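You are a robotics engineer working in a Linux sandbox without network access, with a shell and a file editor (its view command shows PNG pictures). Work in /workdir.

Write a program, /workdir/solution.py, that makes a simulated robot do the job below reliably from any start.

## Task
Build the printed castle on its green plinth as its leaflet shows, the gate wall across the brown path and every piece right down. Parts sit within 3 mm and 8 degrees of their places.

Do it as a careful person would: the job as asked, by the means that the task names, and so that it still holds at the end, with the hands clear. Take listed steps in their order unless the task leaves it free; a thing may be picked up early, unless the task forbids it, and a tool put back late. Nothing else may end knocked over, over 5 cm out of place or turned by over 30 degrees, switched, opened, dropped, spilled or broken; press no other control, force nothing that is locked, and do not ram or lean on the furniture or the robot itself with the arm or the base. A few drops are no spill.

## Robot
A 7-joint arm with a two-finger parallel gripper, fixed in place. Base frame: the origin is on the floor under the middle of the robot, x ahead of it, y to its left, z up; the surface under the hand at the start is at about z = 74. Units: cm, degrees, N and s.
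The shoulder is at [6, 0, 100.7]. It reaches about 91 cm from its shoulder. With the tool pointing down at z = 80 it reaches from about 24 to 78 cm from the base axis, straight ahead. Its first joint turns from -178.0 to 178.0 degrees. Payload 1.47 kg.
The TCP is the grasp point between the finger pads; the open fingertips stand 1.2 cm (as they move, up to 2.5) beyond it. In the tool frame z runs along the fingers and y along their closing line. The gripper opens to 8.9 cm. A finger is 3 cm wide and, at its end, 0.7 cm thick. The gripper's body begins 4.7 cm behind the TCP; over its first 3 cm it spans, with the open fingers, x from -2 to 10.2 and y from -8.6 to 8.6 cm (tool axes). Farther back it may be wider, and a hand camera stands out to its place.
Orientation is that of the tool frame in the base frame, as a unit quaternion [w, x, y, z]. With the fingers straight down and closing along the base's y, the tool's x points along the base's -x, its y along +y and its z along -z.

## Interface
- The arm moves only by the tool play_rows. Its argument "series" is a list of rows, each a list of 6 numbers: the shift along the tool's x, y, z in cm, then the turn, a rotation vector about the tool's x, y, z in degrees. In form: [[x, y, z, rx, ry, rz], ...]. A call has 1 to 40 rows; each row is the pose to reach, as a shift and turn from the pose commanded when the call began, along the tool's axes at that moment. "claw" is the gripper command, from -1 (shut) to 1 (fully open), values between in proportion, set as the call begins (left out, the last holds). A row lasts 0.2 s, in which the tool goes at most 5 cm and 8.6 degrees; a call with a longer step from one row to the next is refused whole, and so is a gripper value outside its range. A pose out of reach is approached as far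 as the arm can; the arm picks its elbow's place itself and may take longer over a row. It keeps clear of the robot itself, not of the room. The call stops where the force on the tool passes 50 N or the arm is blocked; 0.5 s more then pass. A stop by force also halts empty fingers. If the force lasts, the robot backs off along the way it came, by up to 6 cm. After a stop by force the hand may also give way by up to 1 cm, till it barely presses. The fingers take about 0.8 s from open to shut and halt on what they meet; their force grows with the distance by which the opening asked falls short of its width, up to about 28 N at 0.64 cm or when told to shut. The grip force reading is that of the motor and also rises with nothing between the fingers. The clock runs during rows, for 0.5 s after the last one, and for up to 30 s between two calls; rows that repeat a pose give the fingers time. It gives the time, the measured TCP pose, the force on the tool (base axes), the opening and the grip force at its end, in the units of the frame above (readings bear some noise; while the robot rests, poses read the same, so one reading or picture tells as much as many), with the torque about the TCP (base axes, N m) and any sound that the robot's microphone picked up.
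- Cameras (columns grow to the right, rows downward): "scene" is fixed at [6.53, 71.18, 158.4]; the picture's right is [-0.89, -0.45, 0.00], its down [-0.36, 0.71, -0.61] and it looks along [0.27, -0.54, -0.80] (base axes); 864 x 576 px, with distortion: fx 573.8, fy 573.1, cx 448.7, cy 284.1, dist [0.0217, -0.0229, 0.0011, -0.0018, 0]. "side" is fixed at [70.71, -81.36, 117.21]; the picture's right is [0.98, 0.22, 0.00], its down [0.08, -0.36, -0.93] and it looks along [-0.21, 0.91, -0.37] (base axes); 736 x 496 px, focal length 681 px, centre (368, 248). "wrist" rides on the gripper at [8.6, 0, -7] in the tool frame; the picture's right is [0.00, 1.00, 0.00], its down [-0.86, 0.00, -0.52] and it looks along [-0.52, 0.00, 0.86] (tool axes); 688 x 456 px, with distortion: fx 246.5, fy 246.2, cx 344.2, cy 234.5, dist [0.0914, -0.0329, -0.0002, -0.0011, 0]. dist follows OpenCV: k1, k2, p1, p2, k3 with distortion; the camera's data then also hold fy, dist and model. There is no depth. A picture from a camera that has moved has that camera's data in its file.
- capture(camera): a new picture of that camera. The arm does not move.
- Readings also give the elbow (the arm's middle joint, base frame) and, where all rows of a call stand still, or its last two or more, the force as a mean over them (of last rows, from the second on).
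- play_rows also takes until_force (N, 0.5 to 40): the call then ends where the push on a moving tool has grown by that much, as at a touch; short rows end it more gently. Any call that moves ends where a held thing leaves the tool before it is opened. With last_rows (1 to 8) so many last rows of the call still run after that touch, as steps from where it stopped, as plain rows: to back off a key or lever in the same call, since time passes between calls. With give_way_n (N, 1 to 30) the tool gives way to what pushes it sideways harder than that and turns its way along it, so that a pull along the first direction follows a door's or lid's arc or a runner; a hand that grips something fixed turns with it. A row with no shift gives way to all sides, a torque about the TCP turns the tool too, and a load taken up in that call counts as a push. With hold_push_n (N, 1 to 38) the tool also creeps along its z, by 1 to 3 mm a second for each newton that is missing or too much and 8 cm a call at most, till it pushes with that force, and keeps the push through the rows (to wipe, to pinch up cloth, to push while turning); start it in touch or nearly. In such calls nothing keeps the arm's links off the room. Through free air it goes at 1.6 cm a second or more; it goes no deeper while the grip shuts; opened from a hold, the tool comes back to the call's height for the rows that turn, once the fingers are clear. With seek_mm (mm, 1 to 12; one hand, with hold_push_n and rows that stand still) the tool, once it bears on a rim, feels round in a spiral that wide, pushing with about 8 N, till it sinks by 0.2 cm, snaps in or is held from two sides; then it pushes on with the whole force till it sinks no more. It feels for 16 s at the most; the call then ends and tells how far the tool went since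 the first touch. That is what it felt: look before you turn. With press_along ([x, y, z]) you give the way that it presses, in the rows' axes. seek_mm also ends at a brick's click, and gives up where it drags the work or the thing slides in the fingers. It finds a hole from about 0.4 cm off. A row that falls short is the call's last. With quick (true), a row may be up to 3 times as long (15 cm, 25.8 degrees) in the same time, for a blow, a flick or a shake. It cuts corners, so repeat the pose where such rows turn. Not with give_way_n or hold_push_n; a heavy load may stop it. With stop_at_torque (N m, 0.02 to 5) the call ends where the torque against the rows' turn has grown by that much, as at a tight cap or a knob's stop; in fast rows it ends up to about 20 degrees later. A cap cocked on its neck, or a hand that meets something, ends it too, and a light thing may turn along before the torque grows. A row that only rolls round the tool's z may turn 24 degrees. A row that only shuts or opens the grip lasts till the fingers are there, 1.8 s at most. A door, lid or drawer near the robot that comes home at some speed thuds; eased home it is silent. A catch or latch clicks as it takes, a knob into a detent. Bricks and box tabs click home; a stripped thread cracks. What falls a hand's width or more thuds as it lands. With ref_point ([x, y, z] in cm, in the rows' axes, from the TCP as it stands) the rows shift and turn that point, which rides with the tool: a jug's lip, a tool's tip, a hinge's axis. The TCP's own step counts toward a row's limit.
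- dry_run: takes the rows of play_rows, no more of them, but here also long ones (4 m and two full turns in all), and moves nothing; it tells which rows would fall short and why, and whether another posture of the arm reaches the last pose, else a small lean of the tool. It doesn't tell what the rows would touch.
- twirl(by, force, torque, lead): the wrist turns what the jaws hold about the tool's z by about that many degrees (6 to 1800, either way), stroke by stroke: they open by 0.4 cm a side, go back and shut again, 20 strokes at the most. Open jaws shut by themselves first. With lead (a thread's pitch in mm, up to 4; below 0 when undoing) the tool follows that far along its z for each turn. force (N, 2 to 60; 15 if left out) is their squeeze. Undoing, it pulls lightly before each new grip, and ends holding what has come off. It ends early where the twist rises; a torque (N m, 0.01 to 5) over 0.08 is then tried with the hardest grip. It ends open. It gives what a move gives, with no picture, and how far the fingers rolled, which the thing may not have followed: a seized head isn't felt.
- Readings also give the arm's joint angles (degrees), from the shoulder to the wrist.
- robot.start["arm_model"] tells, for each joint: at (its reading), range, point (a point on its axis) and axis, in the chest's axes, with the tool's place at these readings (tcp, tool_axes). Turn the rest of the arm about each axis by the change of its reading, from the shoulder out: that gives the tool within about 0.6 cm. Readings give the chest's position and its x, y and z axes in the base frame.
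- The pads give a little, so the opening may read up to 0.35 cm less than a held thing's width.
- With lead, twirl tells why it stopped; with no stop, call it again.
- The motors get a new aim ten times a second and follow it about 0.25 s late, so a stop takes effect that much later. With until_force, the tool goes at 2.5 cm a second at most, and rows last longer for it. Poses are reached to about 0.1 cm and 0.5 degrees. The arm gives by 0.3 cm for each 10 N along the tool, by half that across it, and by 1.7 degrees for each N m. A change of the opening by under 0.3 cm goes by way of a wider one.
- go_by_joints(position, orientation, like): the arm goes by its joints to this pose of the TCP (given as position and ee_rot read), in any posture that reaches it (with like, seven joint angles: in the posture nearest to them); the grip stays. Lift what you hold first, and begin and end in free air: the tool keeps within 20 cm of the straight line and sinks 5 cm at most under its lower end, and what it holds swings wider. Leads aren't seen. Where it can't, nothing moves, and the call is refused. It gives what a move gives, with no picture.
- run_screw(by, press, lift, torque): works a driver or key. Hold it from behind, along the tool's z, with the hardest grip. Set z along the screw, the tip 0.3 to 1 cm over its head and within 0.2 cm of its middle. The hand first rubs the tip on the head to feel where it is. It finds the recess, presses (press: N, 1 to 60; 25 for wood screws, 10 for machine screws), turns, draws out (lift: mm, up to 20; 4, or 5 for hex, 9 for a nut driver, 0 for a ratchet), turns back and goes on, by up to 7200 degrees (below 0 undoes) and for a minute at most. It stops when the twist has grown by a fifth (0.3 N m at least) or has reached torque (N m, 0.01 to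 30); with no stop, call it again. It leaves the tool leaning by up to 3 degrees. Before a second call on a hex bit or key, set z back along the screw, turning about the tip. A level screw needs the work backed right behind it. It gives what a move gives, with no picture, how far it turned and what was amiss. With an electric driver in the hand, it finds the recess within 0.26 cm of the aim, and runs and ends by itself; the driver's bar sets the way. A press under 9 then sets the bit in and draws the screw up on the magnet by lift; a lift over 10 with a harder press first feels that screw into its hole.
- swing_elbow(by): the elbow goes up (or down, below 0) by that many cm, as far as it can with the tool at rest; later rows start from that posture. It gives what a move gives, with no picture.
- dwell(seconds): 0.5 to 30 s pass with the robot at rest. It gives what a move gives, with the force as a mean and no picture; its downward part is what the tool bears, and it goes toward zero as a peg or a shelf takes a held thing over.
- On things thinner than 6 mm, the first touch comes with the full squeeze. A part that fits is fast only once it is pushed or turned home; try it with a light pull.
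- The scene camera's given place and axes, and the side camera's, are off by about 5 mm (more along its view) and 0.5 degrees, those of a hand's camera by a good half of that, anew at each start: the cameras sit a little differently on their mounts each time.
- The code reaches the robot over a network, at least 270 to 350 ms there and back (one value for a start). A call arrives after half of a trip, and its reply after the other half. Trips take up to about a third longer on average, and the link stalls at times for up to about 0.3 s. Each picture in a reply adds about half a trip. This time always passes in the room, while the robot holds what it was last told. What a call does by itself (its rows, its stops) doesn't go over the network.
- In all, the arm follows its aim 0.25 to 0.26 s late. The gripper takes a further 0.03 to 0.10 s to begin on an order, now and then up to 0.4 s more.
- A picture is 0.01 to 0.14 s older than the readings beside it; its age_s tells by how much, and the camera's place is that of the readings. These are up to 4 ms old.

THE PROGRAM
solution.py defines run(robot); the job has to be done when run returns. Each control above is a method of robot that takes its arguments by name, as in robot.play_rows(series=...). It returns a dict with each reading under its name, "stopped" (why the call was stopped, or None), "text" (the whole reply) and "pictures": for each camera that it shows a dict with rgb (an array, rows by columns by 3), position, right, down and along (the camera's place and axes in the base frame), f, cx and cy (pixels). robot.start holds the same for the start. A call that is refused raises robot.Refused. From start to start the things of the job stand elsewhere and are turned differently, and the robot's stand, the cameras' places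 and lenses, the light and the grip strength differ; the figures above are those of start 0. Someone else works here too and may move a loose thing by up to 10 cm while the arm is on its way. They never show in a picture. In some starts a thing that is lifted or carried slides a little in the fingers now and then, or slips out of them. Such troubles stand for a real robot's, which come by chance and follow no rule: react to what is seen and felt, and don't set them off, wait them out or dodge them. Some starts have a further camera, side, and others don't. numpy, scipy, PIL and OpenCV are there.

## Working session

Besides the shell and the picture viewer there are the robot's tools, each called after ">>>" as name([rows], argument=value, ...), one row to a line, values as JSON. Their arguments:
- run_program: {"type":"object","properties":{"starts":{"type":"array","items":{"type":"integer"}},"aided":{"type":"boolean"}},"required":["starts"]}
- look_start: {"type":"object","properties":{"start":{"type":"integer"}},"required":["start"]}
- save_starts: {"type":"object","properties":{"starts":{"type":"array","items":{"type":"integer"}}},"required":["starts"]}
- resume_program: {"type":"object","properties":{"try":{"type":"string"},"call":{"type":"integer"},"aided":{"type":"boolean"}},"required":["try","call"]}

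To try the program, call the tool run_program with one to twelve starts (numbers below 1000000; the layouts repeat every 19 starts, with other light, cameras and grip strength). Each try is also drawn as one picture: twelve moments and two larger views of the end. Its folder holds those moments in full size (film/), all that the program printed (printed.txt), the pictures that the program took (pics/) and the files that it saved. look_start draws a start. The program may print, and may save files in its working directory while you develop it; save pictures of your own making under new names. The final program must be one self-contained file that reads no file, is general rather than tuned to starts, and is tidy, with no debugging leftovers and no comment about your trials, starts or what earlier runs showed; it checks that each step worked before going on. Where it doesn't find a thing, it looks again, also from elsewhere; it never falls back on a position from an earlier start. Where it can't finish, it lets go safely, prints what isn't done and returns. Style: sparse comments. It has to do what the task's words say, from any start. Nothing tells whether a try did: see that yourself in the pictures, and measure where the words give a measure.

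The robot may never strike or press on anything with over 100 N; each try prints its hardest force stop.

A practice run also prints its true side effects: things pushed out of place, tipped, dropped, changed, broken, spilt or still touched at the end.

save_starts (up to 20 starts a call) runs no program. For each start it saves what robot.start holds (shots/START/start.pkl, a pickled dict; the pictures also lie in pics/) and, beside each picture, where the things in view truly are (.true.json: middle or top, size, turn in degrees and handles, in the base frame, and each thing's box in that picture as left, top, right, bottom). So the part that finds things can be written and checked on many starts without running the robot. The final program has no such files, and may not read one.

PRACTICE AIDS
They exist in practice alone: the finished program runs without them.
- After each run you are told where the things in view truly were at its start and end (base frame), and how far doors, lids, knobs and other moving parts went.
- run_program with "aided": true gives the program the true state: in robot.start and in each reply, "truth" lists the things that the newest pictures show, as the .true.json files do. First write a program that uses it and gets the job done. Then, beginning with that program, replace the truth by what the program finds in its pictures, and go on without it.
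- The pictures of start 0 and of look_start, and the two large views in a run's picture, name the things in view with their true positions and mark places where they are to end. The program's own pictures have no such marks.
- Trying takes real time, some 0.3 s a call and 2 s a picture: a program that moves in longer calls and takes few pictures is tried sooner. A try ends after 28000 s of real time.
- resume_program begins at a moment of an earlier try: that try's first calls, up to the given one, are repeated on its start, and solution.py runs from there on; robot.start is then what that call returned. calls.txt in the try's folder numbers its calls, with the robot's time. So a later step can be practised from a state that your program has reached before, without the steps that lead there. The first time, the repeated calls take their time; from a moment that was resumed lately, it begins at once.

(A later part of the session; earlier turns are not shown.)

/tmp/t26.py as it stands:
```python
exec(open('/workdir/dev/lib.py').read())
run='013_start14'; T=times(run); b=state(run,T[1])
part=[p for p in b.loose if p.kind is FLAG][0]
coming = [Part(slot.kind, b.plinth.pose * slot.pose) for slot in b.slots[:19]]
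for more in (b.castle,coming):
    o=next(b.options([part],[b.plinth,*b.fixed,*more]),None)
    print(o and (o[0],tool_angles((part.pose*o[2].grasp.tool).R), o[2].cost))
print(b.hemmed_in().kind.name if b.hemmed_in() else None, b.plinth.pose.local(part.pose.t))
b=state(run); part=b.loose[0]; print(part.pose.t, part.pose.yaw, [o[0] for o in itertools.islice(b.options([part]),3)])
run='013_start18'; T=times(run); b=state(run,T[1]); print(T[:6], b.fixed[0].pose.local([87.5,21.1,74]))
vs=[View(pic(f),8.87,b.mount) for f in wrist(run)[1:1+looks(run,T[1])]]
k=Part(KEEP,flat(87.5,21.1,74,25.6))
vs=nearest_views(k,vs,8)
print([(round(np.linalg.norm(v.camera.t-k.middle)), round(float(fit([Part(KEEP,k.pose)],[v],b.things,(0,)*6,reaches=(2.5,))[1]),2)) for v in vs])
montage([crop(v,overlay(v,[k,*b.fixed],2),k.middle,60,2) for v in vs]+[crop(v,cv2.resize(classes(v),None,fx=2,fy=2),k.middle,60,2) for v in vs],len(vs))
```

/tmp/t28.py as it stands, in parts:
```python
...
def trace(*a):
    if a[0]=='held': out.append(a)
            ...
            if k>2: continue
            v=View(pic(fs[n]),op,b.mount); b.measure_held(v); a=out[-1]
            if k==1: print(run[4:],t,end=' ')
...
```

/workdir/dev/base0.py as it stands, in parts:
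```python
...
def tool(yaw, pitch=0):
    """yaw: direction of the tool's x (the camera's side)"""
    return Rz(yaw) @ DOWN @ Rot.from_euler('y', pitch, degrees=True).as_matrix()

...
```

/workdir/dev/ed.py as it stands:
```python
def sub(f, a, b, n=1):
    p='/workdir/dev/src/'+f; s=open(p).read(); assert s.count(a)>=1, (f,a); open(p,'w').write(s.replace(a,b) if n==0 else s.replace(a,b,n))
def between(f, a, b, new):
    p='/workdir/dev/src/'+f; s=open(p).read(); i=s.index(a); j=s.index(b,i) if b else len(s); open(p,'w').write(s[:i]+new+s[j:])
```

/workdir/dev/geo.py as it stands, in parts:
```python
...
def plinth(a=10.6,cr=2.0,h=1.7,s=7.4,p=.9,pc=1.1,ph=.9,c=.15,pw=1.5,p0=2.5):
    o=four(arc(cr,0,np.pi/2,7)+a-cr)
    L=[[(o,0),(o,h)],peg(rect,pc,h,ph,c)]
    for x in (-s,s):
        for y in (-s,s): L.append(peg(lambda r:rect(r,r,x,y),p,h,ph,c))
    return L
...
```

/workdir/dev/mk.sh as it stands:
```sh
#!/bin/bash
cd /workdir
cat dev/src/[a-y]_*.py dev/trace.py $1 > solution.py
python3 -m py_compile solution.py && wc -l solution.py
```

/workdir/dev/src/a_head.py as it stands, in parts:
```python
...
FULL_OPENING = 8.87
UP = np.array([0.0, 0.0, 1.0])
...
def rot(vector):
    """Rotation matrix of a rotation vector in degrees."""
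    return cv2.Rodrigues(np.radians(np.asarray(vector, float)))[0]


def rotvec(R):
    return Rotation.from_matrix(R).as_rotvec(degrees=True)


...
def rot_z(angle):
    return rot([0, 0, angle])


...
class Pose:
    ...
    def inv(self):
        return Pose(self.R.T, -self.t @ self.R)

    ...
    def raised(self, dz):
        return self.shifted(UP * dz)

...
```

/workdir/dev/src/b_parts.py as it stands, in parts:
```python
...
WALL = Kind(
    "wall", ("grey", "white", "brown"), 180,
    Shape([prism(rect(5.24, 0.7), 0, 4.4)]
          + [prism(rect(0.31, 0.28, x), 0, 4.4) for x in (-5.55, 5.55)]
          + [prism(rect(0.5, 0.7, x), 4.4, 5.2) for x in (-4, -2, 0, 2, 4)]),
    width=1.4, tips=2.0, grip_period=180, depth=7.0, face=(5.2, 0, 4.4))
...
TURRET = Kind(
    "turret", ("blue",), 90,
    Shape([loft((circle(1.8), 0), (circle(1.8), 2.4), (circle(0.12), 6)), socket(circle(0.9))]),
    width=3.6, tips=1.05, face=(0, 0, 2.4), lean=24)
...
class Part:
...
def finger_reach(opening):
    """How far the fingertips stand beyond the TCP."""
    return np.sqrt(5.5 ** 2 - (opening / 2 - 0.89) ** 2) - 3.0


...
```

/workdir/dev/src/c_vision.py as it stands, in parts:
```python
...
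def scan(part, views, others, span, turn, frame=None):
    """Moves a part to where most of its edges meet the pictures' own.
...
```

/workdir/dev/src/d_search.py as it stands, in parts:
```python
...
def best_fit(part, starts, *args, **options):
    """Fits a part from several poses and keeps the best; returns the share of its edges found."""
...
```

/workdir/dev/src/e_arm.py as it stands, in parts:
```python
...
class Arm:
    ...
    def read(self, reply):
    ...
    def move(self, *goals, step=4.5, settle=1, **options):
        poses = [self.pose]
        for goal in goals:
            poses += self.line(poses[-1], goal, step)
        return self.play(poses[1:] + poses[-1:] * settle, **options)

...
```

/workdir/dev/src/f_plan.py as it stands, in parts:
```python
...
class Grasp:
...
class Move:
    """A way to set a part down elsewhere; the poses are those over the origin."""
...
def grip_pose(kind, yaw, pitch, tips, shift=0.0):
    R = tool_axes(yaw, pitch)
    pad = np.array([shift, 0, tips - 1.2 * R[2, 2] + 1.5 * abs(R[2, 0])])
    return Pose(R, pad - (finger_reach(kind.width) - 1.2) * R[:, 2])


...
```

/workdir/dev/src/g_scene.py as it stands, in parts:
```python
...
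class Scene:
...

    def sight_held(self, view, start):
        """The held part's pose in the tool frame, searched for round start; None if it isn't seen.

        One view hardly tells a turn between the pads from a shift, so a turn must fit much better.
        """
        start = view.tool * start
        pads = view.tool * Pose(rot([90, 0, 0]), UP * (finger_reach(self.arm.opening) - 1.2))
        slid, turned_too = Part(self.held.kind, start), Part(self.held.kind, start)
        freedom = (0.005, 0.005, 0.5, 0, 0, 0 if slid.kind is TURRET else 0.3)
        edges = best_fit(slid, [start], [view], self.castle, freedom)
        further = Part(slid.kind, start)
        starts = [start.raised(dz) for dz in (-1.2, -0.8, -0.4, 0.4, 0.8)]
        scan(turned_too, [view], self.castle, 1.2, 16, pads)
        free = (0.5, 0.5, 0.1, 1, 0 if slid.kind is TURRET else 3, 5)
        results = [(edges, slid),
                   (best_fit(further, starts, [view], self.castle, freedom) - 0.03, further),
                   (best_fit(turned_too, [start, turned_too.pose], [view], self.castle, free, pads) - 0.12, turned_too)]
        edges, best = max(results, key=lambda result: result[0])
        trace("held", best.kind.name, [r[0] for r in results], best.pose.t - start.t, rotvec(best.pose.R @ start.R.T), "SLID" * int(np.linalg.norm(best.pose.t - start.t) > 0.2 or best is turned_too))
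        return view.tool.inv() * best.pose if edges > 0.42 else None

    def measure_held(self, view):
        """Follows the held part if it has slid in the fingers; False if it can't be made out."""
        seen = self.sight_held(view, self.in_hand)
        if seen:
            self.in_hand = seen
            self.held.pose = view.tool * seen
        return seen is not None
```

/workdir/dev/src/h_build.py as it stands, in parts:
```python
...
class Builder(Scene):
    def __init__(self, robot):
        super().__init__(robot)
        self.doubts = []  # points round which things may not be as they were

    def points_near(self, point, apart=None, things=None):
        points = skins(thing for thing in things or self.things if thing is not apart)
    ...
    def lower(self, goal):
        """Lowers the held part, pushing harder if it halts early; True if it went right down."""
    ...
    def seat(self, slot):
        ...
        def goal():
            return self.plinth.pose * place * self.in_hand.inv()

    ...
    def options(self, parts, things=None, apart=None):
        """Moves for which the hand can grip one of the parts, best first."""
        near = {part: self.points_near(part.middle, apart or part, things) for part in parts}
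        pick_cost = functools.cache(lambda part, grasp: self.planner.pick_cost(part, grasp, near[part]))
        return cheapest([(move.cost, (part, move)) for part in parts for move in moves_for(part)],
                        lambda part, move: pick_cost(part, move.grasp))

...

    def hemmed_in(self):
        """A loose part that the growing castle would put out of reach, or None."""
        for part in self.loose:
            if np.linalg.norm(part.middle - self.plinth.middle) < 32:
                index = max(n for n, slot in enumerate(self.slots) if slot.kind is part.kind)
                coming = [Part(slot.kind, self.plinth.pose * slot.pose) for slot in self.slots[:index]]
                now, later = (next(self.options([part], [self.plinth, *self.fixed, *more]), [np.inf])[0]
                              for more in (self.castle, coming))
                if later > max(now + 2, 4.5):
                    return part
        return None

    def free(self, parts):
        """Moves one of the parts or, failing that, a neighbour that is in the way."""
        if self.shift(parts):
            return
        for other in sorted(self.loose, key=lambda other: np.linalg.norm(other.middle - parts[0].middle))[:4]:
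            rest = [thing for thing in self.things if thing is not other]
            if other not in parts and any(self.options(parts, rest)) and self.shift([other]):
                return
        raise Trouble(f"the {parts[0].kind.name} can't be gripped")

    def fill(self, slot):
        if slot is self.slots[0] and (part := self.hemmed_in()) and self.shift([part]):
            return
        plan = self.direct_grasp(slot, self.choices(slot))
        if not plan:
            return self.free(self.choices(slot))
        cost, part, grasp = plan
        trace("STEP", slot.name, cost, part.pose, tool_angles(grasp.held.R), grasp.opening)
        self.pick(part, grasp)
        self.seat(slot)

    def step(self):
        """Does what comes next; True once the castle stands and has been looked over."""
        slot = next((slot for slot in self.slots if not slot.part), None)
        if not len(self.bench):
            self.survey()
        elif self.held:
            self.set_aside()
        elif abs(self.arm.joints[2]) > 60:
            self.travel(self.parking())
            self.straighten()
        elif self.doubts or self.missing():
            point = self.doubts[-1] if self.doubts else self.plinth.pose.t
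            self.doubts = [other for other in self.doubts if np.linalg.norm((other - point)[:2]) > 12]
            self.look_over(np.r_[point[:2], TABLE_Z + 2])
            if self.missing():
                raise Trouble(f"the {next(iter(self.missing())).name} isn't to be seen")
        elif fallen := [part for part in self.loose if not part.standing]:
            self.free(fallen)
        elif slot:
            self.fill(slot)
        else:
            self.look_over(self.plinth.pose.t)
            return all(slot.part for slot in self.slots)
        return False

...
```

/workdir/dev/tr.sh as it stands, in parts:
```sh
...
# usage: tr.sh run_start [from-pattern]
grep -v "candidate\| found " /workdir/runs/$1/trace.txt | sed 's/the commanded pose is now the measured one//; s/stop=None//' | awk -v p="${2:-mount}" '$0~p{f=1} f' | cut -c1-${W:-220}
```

View /workdir/v/m1.png

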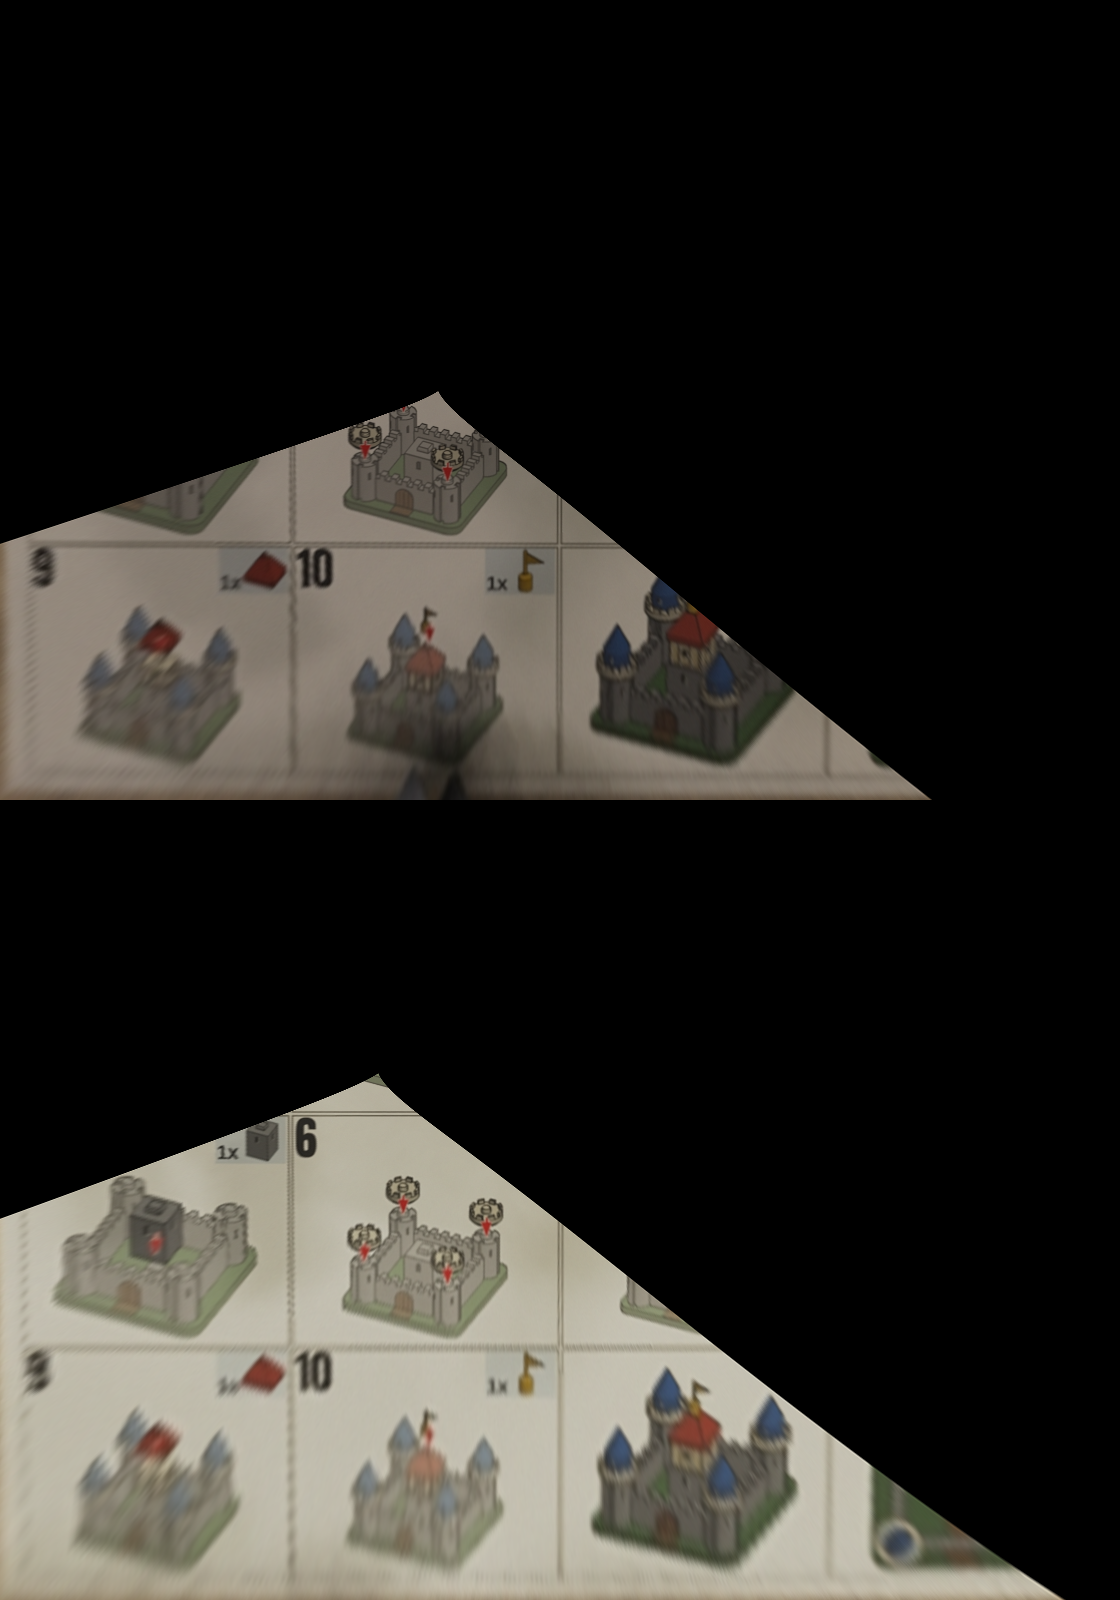

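```bash
cd /workdir; cat > /tmp/e.py <<'E'
exec(open('/workdir/dev/ed.py').read())
between('g_scene.py','    def sight_held','    def measure_held','''    def sight_held(self, view):
        """The held part's pose in the tool frame; None if it isn't seen.

        One view hardly tells a turn between the pads from a shift, so a turn must fit much better.
        """
        kind, start = self.held.kind, self.held.pose
        pads = view.tool * Pose(rot([90, 0, 0]), UP * (finger_reach(self.arm.opening) - 1.2))
        sliding = (0.005, 0.005, 0.5, 0, 0, 0 if kind is TURRET else 0.3)
        turning = (0.5, 0.5, 0.1, 1, 0 if kind is TURRET else 3, 5)
        swung = Part(kind, start)
        scan(swung, [view], self.castle, 1.2, 16, pads)
        results = []
        for doubt, starts, freedom, frame in (
                (0, [start], sliding, None),
                (0.03, [start.raised(dz) for dz in np.arange(-1.5, 0.8, 0.25)], sliding, None),
                (0.2, [start, swung.pose], turning, pads)):
            probe = Part(kind, start)
            edges = best_fit(probe, starts, [view], self.castle, freedom, frame)
            results.append((edges - doubt, edges, probe.pose))
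        _, edges, pose = max(results, key=lambda result: result[0])
        trace("held", kind.name, [r[0] for r in results], pose.t - start.t, rotvec(pose.R @ start.R.T), "SLID" * int(np.linalg.norm(pose.t - start.t) > 0.2 or pose is results[2][2]))
        return view.tool.inv() * pose if edges > 0.42 else None

''')
sub('g_scene.py','self.sight_held(view, self.in_hand)','self.sight_held(view)')
E
python3 /tmp/e.py; sed -i 's/v=View(pic(fs\[n\]),op,b.mount); b.measure_held(v)/v=View(pic(fs[n]),op,b.mount); b.held.pose=v.tool*b.in_hand; b.measure_held(v)/' /tmp/t28.py; export OMP_NUM_THREADS=1; (python3 /tmp/t28.py 013_start104 013_start13 013_start103 > /tmp/o1 2>&1 & python3 /tmp/t28.py 013_start16 013_start102 013_start30 > /tmp/o2 2>&1; wait); cat /tmp/o1 /tmp/o2 | awk '/array|dz -0.[1-9]|dz 0.[1-9]|dz -1|Error/' | cut -c1-200; wc -l /tmp/o1 /tmp/o2
```

```text
start104 277 wall [0.51 0.77 0.59] dz -0.24  | [0.8  0.77 0.6 ] dz 0.00 
start104 661 keep [0.33 0.63 0.64] dz -0.58 (array([ 0.01,  0.01, -0.58]), array([-0.26,  0.53,  0.2 ])) | [0.77 0.74 0.59] dz -0.01 
start104 878 turret [0.81 0.79 0.64] dz -0.25  | [0.42 0.83 0.65] dz -0.34 
start104 1257 roof [0.47 0.44 0.54] dz 0.13 (array([0.13, 0.13, 0.13]), array([-0.22,  0.48,  0.46])) | [0.73 0.7  0.53] dz 0.00 
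start13 523 battlement [0.36 0.5  0.56] dz -0.62 (array([ 0.12,  0.02, -0.62]), array([-2.01, -2.54, -0.45])) | [0.76 0.73 0.6 ] dz -0.00 
start13 963 storey [0.33 0.83 0.64] dz -0.50  | [0.85 0.82 0.67] dz 0.00 
start103 580 battlement [0.59 0.59 0.6 ] dz 0.21 (array([0.09, 0.1 , 0.21]), array([-0.04,  0.52, -0.23])) | [0.8  0.77 0.6 ] dz -0.00 
start103 660 turret [0.68 0.65 0.71] dz 0.07 (array([0.2 , 0.01, 0.07]), array([ 0.06, -0.58, -0.  ])) | [0.93 0.9  0.74] dz 0.00 
start103 692 turret [0.67 0.64 0.74] dz 0.07 (array([0.23, 0.14, 0.07]), array([ 0.56, -1.33, -0.  ])) | [0.95 0.92 0.75] dz -0.00 
start103 746 turret [0.75 0.72 0.7 ] dz 0.04  | [0.69 0.66 0.72] dz 0.04 (array([0.04, 0.08, 0.04]), array([ 1.18, -0.24,  0.  ]))
start30 894 flag [0.39 0.41 0.32] dz -1.43  |start30 995 flag [0.79 0.76 0.6 ] dz -0.01  | [0.8  0.77 0.6 ] dz -0.01 
  61 /tmp/o1
  60 /tmp/o2
 121 total
```

```bash
cd /workdir; for r in 013_start104 013_start103 013_start16; do grep -B3 " push " runs/$r/trace.txt | grep " push \| play " | sed 's/the commanded pose is now the measured one//' | awk '/ play /{p=$0} / push /{match(p,/stop=.*/); print $0, substr(p,RSTART,60)}' | cut -c1-150 | head -26; echo; done
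```

```text
1079 push 4 [0.05, -0.08, 0.02] [0.6, -0.4, 3.2] stop=None 
1160 push 4 [-0.03, -0.02, 0.01] [-0.8, -0.5, 0.6] stop=stopped in row 2: the force on the tool changed by as m
1236 push 4 [-0.0, -0.1, 0.8] [0.0, 0.4, -0.4] stop=stopped in row 1: the force on the tool changed by as m
1240 push 8 [0.01, -0.09, 0.08] [-0.5, -0.1, -0.3] stop=stopped in row 2: the force on the tool changed by as m
1317 push 4 [0.02, -0.06, 0.06] [0.5, 0.3, 0.6] stop=stopped in row 2: the force on the tool changed by as m
1402 push 4 [0.04, -0.02, 0.03] [0.6, -0.5, 0.1] stop=stopped in row 3: the force on the tool changed by as m
1483 push 4 [0.07, -0.03, 0.49] [-0.3, -0.8, 0.0] stop=stopped in row 3: the force on the tool changed by as m
1488 push 8 [0.07, -0.03, 0.49] [-0.1, -0.1, 1.0] stop=stopped in row 2: the force on the tool changed by as m
1493 push 12 [0.07, -0.03, 0.49] [-0.4, -0.5, 0.2] stop=stopped in row 2: the force on the tool changed by as m
1520 push 4 [0.01, 0.0, 0.07] [0.0, -0.7, 0.6] stop=None 
1864 push 4 [0.03, -0.03, 0.04] [0.4, -0.2, 0.4] stop=stopped in row 3: the force on the tool changed by as m
1927 push 4 [0.06, -0.06, 0.04] [-0.7, -0.4, 0.1] stop=stopped in row 3: the force on the tool changed by as m
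2043 push 4 [-0.01, -0.13, 0.79] [0.3, -0.8, -1.2] stop=stopped in row 1: the force on the tool changed by as m
2046 push 8 [-0.06, -0.09, 0.06] [-0.2, 0.5, -1.7] stop=stopped in row 2: the force on the tool changed by as m
2111 push 4 [-0.02, -0.1, 0.04] [1.1, 0.2, 0.3] stop=stopped in row 2: the force on the tool changed by as m
2177 push 4 [0.02, -0.03, 0.11] [0.3, -0.6, 0.6] stop=stopped in row 2: the force on the tool changed by as m
2242 push 4 [0.03, -0.09, 0.09] [-0.7, -0.5, 0.7] stop=stopped in row 2: the force on the tool changed by as m
2319 push 4 [0.0, -0.08, 0.09] [0.1, -0.4, -0.1] stop=stopped in row 2: the force on the tool changed by as m
2387 push 4 [0.06, -0.07, 0.09] [-0.8, -0.8, 0.5] stop=stopped in row 2: the force on the tool changed by as m
2473 push 4 [-0.03, -0.06, 0.07] [0.8, -1.0, 0.2] stop=stopped in row 2: the force on the tool changed by as m
2543 push 4 [0.03, -0.09, 0.07] [-1.4, -0.8, 0.7] stop=stopped in row 2: the force on the tool changed by as m
2622 push 4 [0.07, -0.07, 0.05] [-0.5, 0.2, 0.3] stop=stopped in row 2: the force on the tool changed by as m
2687 push 4 [-0.04, -0.07, 0.09] [0.0, 0.2, 0.4] stop=stopped in row 2: the force on the tool changed by as m
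2760 push 4 [0.04, -0.09, 0.43] [0.1, -1.5, 1.2] stop=stopped in row 2: the force on the tool changed by as m
2768 push 8 [0.03, -0.06, 0.41] [-1.4, 0.3, 0.5] stop=stopped in row 2: the force on the tool changed by as m
2777 push 12 [0.04, -0.09, 0.41] [-0.9, -0.5, -0.2] stop=stopped in row 2: the force on the tool changed by as m

1070 push 4 [0.05, 0.01, 0.1] [-0.1, 1.0, 0.0] stop=stopped in row 2: the force on the tool changed by as m
1145 push 4 [-0.12, -0.08, 0.05] [-0.1, 1.0, 0.6] stop=stopped in row 2: the force on the tool changed by as m
1233 push 4 [-0.08, -0.01, 0.1] [-0.2, -0.8, 0.4] stop=stopped in row 2: the force on the tool changed by as m
1320 push 4 [-0.02, -0.06, 0.05] [-0.6, -0.8, 0.6] stop=None 
1406 push 4 [0.0, 0.05, 0.04] [-0.5, -0.3, 1.1] stop=None 
1501 push 4 [-0.12, -0.1, 0.04] [0.5, -0.3, 0.5] stop=stopped in row 3: the force on the tool changed by as m
1574 push 4 [-0.0, -0.04, 0.07] [-0.3, 0.3, 0.3] stop=stopped in row 3: the force on the tool changed by as m
1636 push 4 [-0.01, 0.03, 6.6] [-0.3, -0.5, -0.2] stop=stopped in row 1: the force on the tool changed by as m
1651 push 8 [0.02, 0.05, 0.03] [-1.1, -0.8, 0.8] stop=stopped in row 3: the force on the tool changed by as m
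1773 push 4 [0.06, -0.1, 0.86] [0.5, 0.6, -1.7] stop=stopped in row 1: the force on the tool changed by as m
1776 push 8 [-0.02, -0.07, 0.09] [-0.6, -0.2, -1.7] stop=stopped in row 2: the force on the tool changed by as m
1866 push 4 [0.0, 0.0, 0.06] [0.4, -0.4, -1.2] stop=stopped in row 2: the force on the tool changed by as m
1940 push 4 [-0.02, -0.08, 0.08] [-0.6, -0.8, 1.2] stop=stopped in row 2: the force on the tool changed by as m
2012 push 4 [0.1, 0.03, 0.04] [-0.4, 0.0, -0.2] stop=stopped in row 2: the force on the tool changed by as m
2095 push 4 [-0.09, -0.08, 0.03] [0.2, -0.2, 0.5] stop=stopped in row 2: the force on the tool changed by as m
2160 push 4 [-0.07, -0.08, 0.04] [-0.7, -0.4, 0.4] stop=stopped in row 2: the force on the tool changed by as m
2236 push 4 [0.06, -0.02, 0.78] [-0.3, 0.0, 0.4] stop=stopped in row 1: the force on the tool changed by as m
2243 push 8 [0.03, -0.0, 0.73] [-0.2, -0.8, 0.2] stop=stopped in row 2: the force on the tool changed by as m
2249 push 12 [0.23, 0.18, 0.75] [-0.1, 0.7, 1.5] stop=stopped in row 2: the force on the tool changed by as m
2281 push 4 [-0.17, -0.09, 0.05] [-0.5, -0.6, -0.1] stop=stopped in row 2: the force on the tool changed by as m
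2355 push 4 [-0.02, -0.06, 0.0] [-1.0, -0.2, 1.1] stop=stopped in row 2: the force on the tool changed by as m
2438 push 4 [-0.02, 0.05, 0.04] [-0.2, 0.0, 0.2] stop=stopped in row 2: the force on the tool changed by as m
2509 push 4 [-0.12, -0.17, 0.05] [0.1, -0.1, -0.4] stop=stopped in row 2: the force on the tool changed by as m
2581 push 4 [-0.13, -0.03, 0.15] [0.7, -0.8, 0.7] stop=stopped in row 2: the force on the tool changed by as m
2588 push 8 [-0.04, 0.04, 0.15] [0.3, -0.7, 0.7] stop=stopped in row 2: the force on the tool changed by as m
2596 push 12 [-0.04, 0.04, 0.13] [-1.0, -3.3, 10.3] stop=None 

1057 push 4 [-0.02, 0.02, 0.07] [-0.5, -0.5, 0.5] stop=stopped in row 2: the force on the tool changed by as m
1123 push 4 [-0.09, 0.07, 0.07] [-0.1, 0.5, -0.3] stop=stopped in row 2: the force on the tool changed by as m
1286 push 4 [-0.05, 0.03, 0.06] [-0.4, 0.4, 1.3] stop=stopped in row 2: the force on the tool changed by as m
1367 push 4 [-0.01, -0.05, 0.09] [-1.0, 0.6, 0.4] stop=stopped in row 2: the force on the tool changed by as m
1447 push 4 [0.05, 0.07, 0.04] [0.4, 0.0, 0.3] stop=stopped in row 3: the force on the tool changed by as m
1526 push 4 [-0.02, -0.0, 0.06] [0.1, -1.1, 0.7] stop=stopped in row 3: the force on the tool changed by as m
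1599 push 4 [-0.05, -0.01, 0.05] [0.0, 1.2, -0.8] stop=stopped in row 3: the force on the tool changed by as m
1675 push 4 [-0.03, 0.02, 0.04] [-0.6, 0.3, 0.7] stop=stopped in row 3: the force on the tool changed by as m
1781 push 4 [-0.08, 0.03, 0.12] [0.2, 0.0, -1.9] stop=stopped in row 2: the force on the tool changed by as m
1864 push 4 [-0.06, 0.12, 0.11] [-0.1, -0.5, 3.3] stop=None 
1925 push 4 [-0.04, 0.05, 0.08] [0.2, -0.2, 1.4] stop=stopped in row 2: the force on the tool changed by as m
1990 push 4 [-0.04, 0.06, 0.04] [-0.5, -0.3, 0.4] stop=stopped in row 2: the force on the tool changed by as m
2058 push 4 [-0.08, 0.03, 0.06] [-0.6, -0.9, 0.2] stop=stopped in row 2: the force on the tool changed by as m
2135 push 4 [-0.04, 0.07, 0.07] [0.0, 0.2, 0.4] stop=stopped in row 2: the force on the tool changed by as m
2208 push 4 [-0.01, 0.07, 0.07] [-0.2, 0.3, -0.5] stop=stopped in row 2: the force on the tool changed by as m
2282 push 4 [-0.03, 0.06, 0.08] [-0.2, 0.4, 0.2] stop=stopped in row 2: the force on the tool changed by as m
2357 push 4 [-0.05, 0.01, 0.05] [-0.4, 0.0, 0.8] stop=stopped in row 2: the force on the tool changed by as m
2432 push 4 [-0.06, -0.02, 0.08] [-0.4, -1.0, 0.6] stop=stopped in row 2: the force on the tool changed by as m
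2554 push 4 [-0.07, -0.01, 0.09] [-0.3, 0.4, 1.0] stop=stopped in row 2: the force on the tool changed by as m
2676 push 4 [0.04, 0.08, 0.04] [-0.1, 0.1, 0.3] stop=stopped in row 2: the force on the tool changed by as m
```

```bash
cd /workdir; cat > /tmp/e.py <<'E'
exec(open('/workdir/dev/ed.py').read())
between('f_plan.py','@functools.cache\ndef fetching_moves','def pinches','''@functools.cache
def fetching_moves(kind):
    """Moves, also with leaning, skewed, high and narrow grasps, that bring a standing part nearer."""
    moves = []
    skews = (0, -15, 15, -30, 30) if kind.grip_period else (0,)
    rolls = (0, -15, 15, -30, 30) if kind is WALL else (0,)
    shifts = (0, -3, 3) if kind is WALL else (0,)
    for yaw, pitch, skew, roll, shift, high, narrow in itertools.product(
            np.arange(0, 360, kind.grip_period or 15), range(-40, 60, 10), skews, rolls, shifts, (0, 1), (0, 1)):
        tips = 0.8 * kind.face[2] - 0.5 if high else kind.tips + abs(roll) / 30
        held = grip_pose(kind, yaw, pitch, tips, shift)
        pivot = Pose(None, [shift, -np.sign(roll) * kind.width / 2, 0])
        tool = pivot * Pose(rot_z(skew) @ rot([roll, 0, 0])) * pivot.inv() * held
        opening = min(kind.width + (0.85 if narrow else 1.8) + abs(skew) / 14 + abs(roll) / 6, FULL_OPENING)
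        cost = abs(pitch) / 25 + abs(skew) / 12 + abs(roll) / 10 + abs(shift) / 3 + high + 1.5 * narrow
        moves.append(Move(Grasp(tool, held, kind.width, opening, cost, abs(skew) * (kind is not WALL)), cost))
    return moves


''')
between('h_build.py','    def lower(self','    def seat(self','''    def lower(self, goal):
        """Lowers the held part till it bears, pushing harder if it halts early; True if it went right down."""
        arm = self.arm
        for force in (4, 8, 12):
            if not arm.move(goal.raised(-0.1 - 0.03 * force), until_force=force) and arm.force[2] < 2.5:
                arm.move(goal.raised(-1.2), step=0.15, until_force=force)
            trace("push", force, arm.pose.t - goal.t, arm.force)
            if arm.pose.t[2] < goal.t[2] + 0.15:
                break
        return arm.pose.t[2] < goal.t[2] + 0.35

''')
E
python3 /tmp/e.py; sed -i '/^run=.013_start18/,$d' /tmp/t26.py; time python3 /tmp/t26.py
```

```text
(np.float64(6.205862427831757), (-49.113082660856946, -20.00000000013537), 3.3)
None
flag [-5.63 12.86  0.  ]
[37.79 15.46 74.  ] 130.88691733914308 []
real	0m7.419s
user	0m7.216s
sys	0m0.383s
```

```bash
cd /workdir; cat > /tmp/e.py <<'E'
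exec(open('/workdir/dev/ed.py').read())
between('h_build.py','    def hemmed_in(self','    def free(self','''    def hemmed_in(self, part):
        """Whether the growing castle would put a loose part out of reach."""
        if np.linalg.norm(part.middle - self.plinth.middle) > 32:
            return False
        index = max(n for n, slot in enumerate(self.slots) if slot.kind is part.kind)
        coming = [Part(slot.kind, self.plinth.pose * slot.pose) for slot in self.slots[:index]]
        now, later = (next(self.options([part], [self.plinth, *self.fixed, *more]), [np.inf])[0]
                      for more in (self.castle, coming))
        return later > max(now + 2, 4.5)

''')
sub('h_build.py','''        if slot is self.slots[0] and (part := self.hemmed_in()) and self.shift([part]):
            return
''','')
sub('h_build.py','''        elif slot:
            self.fill(slot)
''','''        elif new := [part for part in self.loose if part not in self.checked]:
            if self.hemmed_in(new[0]):
                self.shift(new[:1])
            self.checked.append(new[0])
        elif slot:
            self.fill(slot)
''')
sub('h_build.py','''        self.doubts = []  # points round which things may not be as they were
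''','''        self.doubts = []   # points round which things may not be as they were
        self.checked = []  # parts known not to get hemmed in
''')
E
python3 /tmp/e.py; grep -n "idle" dev/src/h_build.py
```

```text
274:        most, idle = 0, 0
275:        while idle < 30:
288:                idle += 3
290:            most, idle = max(most, placed), 0 if placed > most else idle + 1
```

```bash
cd /workdir; cat > /tmp/e.py <<'E'
exec(open('/workdir/dev/ed.py').read())
sub('h_build.py','''        elif new := [part for part in self.loose if part not in self.checked]:
            if self.hemmed_in(new[0]):
                self.shift(new[:1])
            self.checked.append(new[0])
        elif slot:
            self.fill(slot)
''','''        elif slot:
            if not self.make_way():
                self.fill(slot)
''')
sub('h_build.py','''    def free(self''','''    def make_way(self):
        """Moves a loose part that would get hemmed in; False if there is none."""
        for part in [part for part in self.loose if part not in self.checked]:
            moved = self.hemmed_in(part) and self.shift([part])
            self.checked.append(part)
            if moved:
                return True
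        return False

    def free(self''')
E
python3 /tmp/e.py; dev/mk.sh
```

```text
2114 solution.py
```

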